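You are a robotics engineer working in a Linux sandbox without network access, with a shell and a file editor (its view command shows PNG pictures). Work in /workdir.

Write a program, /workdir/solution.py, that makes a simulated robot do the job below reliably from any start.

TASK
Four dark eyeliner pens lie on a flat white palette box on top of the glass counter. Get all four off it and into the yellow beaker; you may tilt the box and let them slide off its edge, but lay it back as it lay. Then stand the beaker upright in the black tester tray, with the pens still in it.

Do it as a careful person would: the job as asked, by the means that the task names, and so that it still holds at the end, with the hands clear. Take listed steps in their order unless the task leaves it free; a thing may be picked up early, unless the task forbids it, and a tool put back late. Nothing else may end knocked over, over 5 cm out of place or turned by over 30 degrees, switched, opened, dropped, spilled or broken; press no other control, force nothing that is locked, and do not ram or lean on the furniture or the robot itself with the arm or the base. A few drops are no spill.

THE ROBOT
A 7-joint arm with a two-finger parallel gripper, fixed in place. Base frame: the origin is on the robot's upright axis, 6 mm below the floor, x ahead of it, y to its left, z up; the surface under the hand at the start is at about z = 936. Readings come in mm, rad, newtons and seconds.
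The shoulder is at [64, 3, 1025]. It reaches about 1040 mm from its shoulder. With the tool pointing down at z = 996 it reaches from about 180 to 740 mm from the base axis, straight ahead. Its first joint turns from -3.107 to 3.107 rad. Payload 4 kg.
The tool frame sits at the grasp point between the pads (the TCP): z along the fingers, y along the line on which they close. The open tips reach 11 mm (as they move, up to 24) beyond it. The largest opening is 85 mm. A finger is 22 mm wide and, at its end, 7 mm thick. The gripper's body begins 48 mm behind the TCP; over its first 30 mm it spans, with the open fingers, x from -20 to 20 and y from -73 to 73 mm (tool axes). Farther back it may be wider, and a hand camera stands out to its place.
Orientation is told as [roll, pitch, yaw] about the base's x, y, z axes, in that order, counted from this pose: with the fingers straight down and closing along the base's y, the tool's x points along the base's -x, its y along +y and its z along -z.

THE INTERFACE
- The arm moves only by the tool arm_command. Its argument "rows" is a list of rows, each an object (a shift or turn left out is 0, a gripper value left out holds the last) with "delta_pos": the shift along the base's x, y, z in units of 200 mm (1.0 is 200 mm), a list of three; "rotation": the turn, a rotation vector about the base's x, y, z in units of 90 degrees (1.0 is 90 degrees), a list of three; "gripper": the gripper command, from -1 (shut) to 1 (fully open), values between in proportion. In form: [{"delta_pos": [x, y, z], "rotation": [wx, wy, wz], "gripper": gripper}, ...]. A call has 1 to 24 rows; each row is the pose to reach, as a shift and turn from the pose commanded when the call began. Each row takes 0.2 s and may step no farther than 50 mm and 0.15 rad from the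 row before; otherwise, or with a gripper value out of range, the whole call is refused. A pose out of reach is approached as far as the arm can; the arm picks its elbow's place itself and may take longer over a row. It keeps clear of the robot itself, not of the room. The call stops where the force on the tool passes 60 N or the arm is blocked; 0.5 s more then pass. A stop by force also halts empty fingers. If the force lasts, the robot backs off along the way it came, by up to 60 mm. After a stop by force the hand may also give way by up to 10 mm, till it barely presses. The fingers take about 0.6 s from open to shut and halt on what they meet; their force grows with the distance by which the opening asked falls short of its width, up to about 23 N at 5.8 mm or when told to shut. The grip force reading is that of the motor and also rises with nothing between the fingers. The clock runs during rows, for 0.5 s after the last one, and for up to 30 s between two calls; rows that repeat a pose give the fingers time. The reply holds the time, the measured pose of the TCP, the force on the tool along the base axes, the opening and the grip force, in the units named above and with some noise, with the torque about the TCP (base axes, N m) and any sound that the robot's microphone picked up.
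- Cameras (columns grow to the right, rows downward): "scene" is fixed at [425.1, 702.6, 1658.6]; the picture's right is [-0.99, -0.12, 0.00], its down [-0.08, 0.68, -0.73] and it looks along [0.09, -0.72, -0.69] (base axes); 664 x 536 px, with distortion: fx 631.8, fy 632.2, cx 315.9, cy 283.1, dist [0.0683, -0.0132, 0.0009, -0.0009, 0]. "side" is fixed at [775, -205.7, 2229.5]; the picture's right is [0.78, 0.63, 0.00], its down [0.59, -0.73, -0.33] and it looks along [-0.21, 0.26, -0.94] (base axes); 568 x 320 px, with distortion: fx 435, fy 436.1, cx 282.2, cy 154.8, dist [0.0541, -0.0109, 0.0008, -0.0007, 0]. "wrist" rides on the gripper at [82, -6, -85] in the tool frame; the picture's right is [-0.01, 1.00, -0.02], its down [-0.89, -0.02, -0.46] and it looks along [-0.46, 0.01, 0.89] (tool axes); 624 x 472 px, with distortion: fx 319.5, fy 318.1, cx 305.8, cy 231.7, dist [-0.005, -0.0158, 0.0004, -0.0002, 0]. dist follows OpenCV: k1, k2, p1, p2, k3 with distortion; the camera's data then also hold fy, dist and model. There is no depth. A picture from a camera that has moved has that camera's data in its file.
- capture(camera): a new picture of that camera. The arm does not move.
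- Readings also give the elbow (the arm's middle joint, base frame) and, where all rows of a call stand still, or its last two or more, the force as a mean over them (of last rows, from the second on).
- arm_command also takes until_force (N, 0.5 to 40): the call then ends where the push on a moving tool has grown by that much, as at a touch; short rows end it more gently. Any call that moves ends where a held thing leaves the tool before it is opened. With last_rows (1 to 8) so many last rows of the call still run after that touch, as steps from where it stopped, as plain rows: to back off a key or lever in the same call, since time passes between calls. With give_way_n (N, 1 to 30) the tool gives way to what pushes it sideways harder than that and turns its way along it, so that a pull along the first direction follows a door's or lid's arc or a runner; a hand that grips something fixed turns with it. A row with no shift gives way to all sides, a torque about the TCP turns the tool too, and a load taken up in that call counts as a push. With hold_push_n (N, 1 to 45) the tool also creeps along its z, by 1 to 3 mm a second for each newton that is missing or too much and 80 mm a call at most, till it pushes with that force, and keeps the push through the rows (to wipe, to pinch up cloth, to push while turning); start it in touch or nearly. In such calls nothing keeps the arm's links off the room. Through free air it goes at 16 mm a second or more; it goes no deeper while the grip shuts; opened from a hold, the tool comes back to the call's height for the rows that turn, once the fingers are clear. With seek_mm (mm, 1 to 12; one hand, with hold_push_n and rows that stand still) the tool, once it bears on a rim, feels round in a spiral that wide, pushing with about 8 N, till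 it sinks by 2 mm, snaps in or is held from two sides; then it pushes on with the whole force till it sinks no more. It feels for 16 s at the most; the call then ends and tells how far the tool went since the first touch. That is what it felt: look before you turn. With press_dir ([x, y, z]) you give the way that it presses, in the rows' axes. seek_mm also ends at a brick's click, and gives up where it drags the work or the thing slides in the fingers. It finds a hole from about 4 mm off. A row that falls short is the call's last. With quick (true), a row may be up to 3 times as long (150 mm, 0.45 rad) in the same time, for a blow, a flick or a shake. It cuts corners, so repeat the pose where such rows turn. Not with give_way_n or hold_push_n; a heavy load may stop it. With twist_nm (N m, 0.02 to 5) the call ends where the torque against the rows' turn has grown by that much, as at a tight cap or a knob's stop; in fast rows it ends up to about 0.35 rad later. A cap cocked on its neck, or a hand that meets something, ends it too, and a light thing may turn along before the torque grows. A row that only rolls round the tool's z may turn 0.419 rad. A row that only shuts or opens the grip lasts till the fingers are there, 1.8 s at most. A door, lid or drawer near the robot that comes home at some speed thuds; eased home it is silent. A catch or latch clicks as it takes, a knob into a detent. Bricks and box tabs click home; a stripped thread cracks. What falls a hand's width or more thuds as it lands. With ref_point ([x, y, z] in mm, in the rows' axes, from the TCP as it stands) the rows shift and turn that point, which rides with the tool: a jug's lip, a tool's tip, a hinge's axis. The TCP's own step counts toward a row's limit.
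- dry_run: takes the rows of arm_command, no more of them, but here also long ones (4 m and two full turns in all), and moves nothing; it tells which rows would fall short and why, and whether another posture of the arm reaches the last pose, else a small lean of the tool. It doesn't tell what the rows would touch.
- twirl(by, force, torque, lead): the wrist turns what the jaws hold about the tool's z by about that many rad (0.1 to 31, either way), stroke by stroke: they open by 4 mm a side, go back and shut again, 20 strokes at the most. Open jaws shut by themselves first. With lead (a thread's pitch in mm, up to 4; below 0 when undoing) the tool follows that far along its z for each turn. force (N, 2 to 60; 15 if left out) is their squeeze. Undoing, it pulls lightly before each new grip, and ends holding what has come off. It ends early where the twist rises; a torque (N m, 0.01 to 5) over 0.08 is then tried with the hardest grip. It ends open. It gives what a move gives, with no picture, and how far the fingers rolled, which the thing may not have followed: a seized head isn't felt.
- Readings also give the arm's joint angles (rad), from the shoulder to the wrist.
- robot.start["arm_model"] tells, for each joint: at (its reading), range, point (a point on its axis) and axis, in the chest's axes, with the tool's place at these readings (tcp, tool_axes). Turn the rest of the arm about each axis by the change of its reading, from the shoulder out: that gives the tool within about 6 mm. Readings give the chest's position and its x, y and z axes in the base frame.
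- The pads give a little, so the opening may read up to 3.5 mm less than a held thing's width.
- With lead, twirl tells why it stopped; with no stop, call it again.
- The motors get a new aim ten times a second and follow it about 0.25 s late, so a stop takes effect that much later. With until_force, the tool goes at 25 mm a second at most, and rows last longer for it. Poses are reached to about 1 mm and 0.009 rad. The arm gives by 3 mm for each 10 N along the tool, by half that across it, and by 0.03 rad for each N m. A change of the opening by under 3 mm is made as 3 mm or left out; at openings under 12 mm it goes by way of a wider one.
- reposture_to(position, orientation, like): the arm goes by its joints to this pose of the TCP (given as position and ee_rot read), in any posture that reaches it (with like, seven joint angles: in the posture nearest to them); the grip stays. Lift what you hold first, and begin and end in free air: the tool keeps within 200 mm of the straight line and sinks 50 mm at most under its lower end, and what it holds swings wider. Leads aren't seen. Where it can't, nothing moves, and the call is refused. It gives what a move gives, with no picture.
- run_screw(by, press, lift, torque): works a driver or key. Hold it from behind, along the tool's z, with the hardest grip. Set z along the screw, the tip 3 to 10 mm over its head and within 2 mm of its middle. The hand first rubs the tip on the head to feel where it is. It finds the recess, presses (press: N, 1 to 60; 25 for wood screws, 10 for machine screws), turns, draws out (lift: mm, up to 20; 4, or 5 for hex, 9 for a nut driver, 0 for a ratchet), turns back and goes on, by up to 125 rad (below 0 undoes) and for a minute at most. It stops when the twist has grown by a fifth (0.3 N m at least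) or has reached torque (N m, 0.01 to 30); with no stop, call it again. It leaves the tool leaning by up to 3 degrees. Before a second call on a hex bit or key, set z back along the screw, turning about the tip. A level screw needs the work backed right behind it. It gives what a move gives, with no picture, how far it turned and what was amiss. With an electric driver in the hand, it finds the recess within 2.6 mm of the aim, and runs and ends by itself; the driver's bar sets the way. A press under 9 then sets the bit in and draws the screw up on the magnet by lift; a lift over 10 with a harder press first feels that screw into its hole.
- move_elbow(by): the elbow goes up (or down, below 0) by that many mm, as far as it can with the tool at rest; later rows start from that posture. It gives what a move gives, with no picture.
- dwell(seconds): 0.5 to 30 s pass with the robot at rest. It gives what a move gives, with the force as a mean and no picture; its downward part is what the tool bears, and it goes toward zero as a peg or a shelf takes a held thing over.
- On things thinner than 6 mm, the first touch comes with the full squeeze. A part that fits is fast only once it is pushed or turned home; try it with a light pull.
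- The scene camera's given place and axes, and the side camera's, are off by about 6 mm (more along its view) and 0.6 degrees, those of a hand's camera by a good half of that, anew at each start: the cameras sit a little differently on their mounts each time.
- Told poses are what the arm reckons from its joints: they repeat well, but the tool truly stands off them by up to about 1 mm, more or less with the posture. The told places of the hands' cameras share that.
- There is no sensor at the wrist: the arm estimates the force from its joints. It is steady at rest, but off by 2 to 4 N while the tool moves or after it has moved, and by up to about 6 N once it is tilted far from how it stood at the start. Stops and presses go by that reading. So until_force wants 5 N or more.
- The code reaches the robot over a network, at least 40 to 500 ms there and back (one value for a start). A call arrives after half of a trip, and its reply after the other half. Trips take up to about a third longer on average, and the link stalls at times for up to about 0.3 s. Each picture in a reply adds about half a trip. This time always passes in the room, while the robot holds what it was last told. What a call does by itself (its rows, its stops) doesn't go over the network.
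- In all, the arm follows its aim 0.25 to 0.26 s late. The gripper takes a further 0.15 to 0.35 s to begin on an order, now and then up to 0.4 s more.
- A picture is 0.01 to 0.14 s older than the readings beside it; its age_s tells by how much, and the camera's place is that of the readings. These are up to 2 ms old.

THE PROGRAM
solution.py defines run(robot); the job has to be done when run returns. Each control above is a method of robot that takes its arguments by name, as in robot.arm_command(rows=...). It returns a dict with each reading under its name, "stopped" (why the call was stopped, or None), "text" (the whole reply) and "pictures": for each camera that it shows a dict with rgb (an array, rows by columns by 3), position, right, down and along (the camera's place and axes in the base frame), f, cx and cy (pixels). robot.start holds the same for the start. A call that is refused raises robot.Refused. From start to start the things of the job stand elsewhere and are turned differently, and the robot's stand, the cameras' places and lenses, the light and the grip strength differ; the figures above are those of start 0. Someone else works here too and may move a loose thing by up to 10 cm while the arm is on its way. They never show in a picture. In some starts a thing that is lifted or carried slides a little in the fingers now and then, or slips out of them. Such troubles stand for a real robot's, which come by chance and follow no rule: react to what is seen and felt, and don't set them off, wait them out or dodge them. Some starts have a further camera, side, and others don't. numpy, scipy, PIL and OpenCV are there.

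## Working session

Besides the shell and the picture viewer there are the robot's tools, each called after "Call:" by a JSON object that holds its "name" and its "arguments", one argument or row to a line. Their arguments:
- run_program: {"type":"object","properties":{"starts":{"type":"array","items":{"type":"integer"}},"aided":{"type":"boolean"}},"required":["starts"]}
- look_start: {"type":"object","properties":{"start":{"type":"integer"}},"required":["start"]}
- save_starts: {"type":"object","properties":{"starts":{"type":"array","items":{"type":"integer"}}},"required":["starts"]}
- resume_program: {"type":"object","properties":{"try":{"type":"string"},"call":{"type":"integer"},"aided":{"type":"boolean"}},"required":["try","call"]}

Start 0 reads:
t: 0.0
position: [363.9, 95.6, 1248.7]
ee_rot: [0.0, 0.0, -0.002]
contact_force: [0.0, 0.0, 0.0]
ft_torque: [0.0, 0.0, 0.0]
gripper_width: 85.2
gripper_force: 0.2
joint angles: [2.241, -0.302, 1.443, 1.171, 0.328, 1.99, 2.473]
elbow: [142.9, -86.9, 1428.0]
chest position: [0.0, 0.1, 1024.7]
chest axes: [[1.0, -0.0005, 0.0], [0.0005, 1.0, 0.0], [0.0, 0.0, 1.0]]
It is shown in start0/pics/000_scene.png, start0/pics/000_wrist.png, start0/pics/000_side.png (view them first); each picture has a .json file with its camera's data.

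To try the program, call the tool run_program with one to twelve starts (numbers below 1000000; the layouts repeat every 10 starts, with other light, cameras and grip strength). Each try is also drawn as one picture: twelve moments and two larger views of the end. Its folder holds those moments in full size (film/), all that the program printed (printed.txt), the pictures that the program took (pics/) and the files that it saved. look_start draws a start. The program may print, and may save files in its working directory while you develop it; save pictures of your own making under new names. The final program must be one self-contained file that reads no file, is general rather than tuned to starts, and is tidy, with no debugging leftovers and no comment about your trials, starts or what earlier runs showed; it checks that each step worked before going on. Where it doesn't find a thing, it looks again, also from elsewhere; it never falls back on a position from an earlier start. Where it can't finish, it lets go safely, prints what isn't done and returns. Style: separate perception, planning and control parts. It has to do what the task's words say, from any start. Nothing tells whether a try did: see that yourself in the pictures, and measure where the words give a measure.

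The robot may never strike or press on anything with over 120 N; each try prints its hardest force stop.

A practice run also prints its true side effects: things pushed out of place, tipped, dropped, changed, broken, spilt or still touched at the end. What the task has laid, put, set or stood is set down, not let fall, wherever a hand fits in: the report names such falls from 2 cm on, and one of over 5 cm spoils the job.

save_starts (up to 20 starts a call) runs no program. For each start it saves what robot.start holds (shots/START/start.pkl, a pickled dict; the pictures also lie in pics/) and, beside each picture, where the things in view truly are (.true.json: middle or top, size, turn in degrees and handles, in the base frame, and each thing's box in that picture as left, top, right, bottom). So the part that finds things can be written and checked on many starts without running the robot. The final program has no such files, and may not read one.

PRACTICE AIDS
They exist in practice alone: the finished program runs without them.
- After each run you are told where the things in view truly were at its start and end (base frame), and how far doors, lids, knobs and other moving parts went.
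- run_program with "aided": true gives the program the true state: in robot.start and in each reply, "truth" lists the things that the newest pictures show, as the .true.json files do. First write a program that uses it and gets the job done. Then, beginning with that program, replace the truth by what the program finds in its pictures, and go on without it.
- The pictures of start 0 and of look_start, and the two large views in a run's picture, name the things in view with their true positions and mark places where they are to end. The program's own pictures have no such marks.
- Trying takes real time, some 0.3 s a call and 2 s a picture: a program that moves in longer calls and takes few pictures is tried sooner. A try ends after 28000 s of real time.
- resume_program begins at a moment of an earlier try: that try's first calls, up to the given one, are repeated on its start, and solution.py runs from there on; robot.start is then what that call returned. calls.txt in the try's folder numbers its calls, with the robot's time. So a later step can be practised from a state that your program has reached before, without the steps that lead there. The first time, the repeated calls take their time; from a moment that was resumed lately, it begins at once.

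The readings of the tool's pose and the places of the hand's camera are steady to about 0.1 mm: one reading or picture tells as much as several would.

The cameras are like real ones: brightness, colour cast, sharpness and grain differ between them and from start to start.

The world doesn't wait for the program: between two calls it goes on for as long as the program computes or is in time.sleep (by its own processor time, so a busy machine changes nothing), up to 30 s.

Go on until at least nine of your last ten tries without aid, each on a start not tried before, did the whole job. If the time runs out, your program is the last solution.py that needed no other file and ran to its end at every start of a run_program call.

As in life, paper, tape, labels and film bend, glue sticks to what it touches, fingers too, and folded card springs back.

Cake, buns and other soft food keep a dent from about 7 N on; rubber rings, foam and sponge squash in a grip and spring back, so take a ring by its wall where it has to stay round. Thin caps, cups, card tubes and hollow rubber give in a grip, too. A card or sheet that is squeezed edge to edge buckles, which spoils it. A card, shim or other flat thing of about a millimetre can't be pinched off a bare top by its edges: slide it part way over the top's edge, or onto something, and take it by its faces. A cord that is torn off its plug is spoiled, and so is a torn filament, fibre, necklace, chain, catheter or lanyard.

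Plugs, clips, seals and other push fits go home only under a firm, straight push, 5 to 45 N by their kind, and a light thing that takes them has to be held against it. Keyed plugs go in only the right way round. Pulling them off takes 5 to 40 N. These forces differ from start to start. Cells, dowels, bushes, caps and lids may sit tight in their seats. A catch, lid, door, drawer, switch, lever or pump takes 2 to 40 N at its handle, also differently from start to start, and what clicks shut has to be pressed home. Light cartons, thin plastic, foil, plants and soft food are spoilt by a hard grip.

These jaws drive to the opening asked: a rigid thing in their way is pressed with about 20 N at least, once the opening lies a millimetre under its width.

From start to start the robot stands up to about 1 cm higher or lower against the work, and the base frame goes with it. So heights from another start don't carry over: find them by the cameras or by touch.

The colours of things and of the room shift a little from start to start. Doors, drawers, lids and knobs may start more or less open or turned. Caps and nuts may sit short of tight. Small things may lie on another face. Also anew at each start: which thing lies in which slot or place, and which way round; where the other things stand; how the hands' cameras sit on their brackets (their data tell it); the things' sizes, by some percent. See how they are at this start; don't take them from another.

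```bash
cd /workdir; ls -laR . | head -50; cat start0/pics/*.json; nproc; python3 -c "import cv2, scipy, numpy; print(cv2.__version__, scipy.__version__, numpy.__version__)"
```

```text
.:
total 16
drwxr-xr-x  4 agent agent 4096 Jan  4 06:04 .
drwxr-xr-x 22 root  root  4096 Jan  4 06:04 ..
drwxr-xr-x  2 agent agent 4096 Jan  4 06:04 pics
drwxr-xr-x  3 agent agent 4096 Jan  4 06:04 start0

./pics:
total 8
drwxr-xr-x 2 agent agent 4096 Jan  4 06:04 .
drwxr-xr-x 4 agent agent 4096 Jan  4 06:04 ..

./start0:
total 12
drwxr-xr-x 3 agent agent 4096 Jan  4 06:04 .
drwxr-xr-x 4 agent agent 4096 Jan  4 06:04 ..
drwxr-xr-x 2 agent agent 4096 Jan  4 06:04 pics

./start0/pics:
total 1416
drwxr-xr-x 2 agent agent   4096 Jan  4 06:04 .
drwxr-xr-x 3 agent agent   4096 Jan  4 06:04 ..
-rw-r--r-- 1 agent agent    274 Jan  1  1970 000_scene.json
-rw-r--r-- 1 agent agent 632071 Jan  1  1970 000_scene.png
-rw-r--r-- 1 agent agent    273 Jan  1  1970 000_side.json
-rw-r--r-- 1 agent agent 339241 Jan  1  1970 000_side.png
-rw-r--r-- 1 agent agent    273 Jan  1  1970 000_wrist.json
-rw-r--r-- 1 agent agent 453742 Jan  1  1970 000_wrist.png
{"position": [425.1, 702.6, 1658.6], "right": [-0.9931, -0.1174, 0.0], "down": [-0.0806, 0.6818, -0.727], "along": [0.0854, -0.722, -0.6866], "f": 631.8, "cx": 315.9, "cy": 283.1, "fy": 632.2, "dist": [0.0683, -0.0132, 0.0009, -0.0009, 0], "model": "radial", "age_s": 0.048}{"position": [775.0, -205.7, 2229.5], "right": [0.7788, 0.6273, 0.0], "down": [0.592, -0.7349, -0.331], "along": [-0.2076, 0.2577, -0.9436], "f": 435.0, "cx": 282.2, "cy": 154.8, "fy": 436.1, "dist": [0.0541, -0.0109, 0.0008, -0.0007, 0], "model": "radial", "age_s": 0.042}{"position": [282.5, 90.3, 1333.6], "right": [0.0154, 0.9997, 0.019], "down": [0.8883, -0.0224, 0.4588], "along": [0.4591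, 0.0098, -0.8883], "f": 319.5, "cx": 305.8, "cy": 231.7, "fy": 318.1, "dist": [-0.005, -0.0158, 0.0004, -0.0002, 0], "model": "radial", "age_s": 0.038}2
4.12.0 1.16.1 2.3.5
```

View /workdir/start0/pics/000_scene.png

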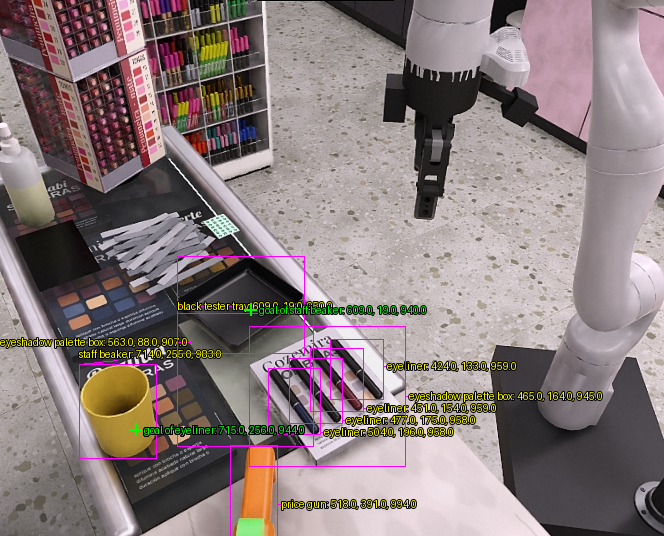

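View /workdir/start0/pics/000_wrist.png

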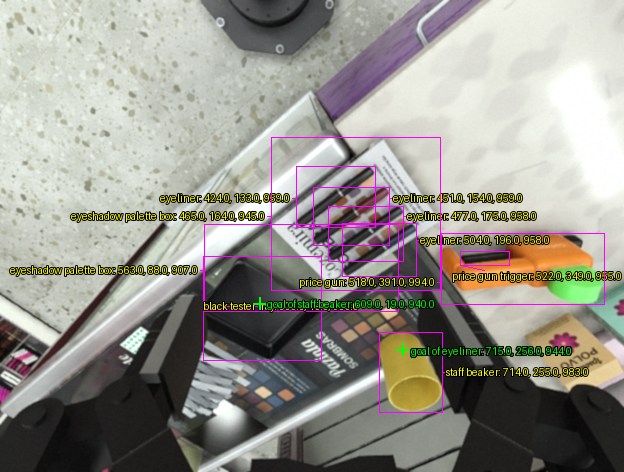

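View /workdir/start0/pics/000_side.png

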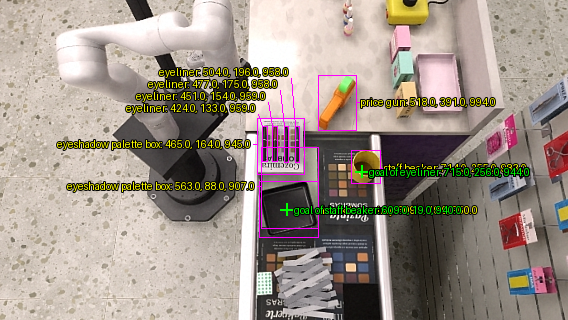

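Call:
{"name": "save_starts", "arguments": {
  "starts": [0,1,2,3,4,5,6,7,8,9,10,11,12,13,14,15,16,17,18,19]
}}

```text
shots/0: start.pkl, pics/000_scene.true.json, pics/000_wrist.true.json, pics/000_side.true.json
shots/1: start.pkl, pics/000_scene.true.json, pics/000_wrist.true.json, pics/000_side.true.json
shots/2: start.pkl, pics/000_scene.true.json, pics/000_wrist.true.json, pics/000_side.true.json
shots/3: start.pkl, pics/000_scene.true.json, pics/000_wrist.true.json, pics/000_side.true.json
shots/4: start.pkl, pics/000_scene.true.json, pics/000_wrist.true.json, pics/000_side.true.json
shots/5: start.pkl, pics/000_scene.true.json, pics/000_wrist.true.json, pics/000_side.true.json
shots/6: start.pkl, pics/000_scene.true.json, pics/000_wrist.true.json, pics/000_side.true.json
shots/7: start.pkl, pics/000_scene.true.json, pics/000_wrist.true.json, pics/000_side.true.json
shots/8: start.pkl, pics/000_scene.true.json, pics/000_wrist.true.json, pics/000_side.true.json
shots/9: start.pkl, pics/000_scene.true.json, pics/000_wrist.true.json, pics/000_side.true.json
shots/10: start.pkl, pics/000_scene.true.json, pics/000_wrist.true.json, pics/000_side.true.json
shots/11: start.pkl, pics/000_scene.true.json, pics/000_wrist.true.json, pics/000_side.true.json
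shots/12: start.pkl, pics/000_scene.true.json, pics/000_wrist.true.json, pics/000_side.true.json
shots/13: start.pkl, pics/000_scene.true.json, pics/000_wrist.true.json, pics/000_side.true.json
shots/14: start.pkl, pics/000_scene.true.json, pics/000_wrist.true.json, pics/000_side.true.json
shots/15: start.pkl, pics/000_scene.true.json, pics/000_wrist.true.json, pics/000_side.true.json
shots/16: start.pkl, pics/000_scene.true.json, pics/000_wrist.true.json, pics/000_side.true.json
shots/17: start.pkl, pics/000_scene.true.json, pics/000_wrist.true.json, pics/000_side.true.json
shots/18: start.pkl, pics/000_scene.true.json, pics/000_wrist.true.json, pics/000_side.true.json
shots/19: start.pkl, pics/000_scene.true.json, pics/000_wrist.true.json, pics/000_side.true.json
```

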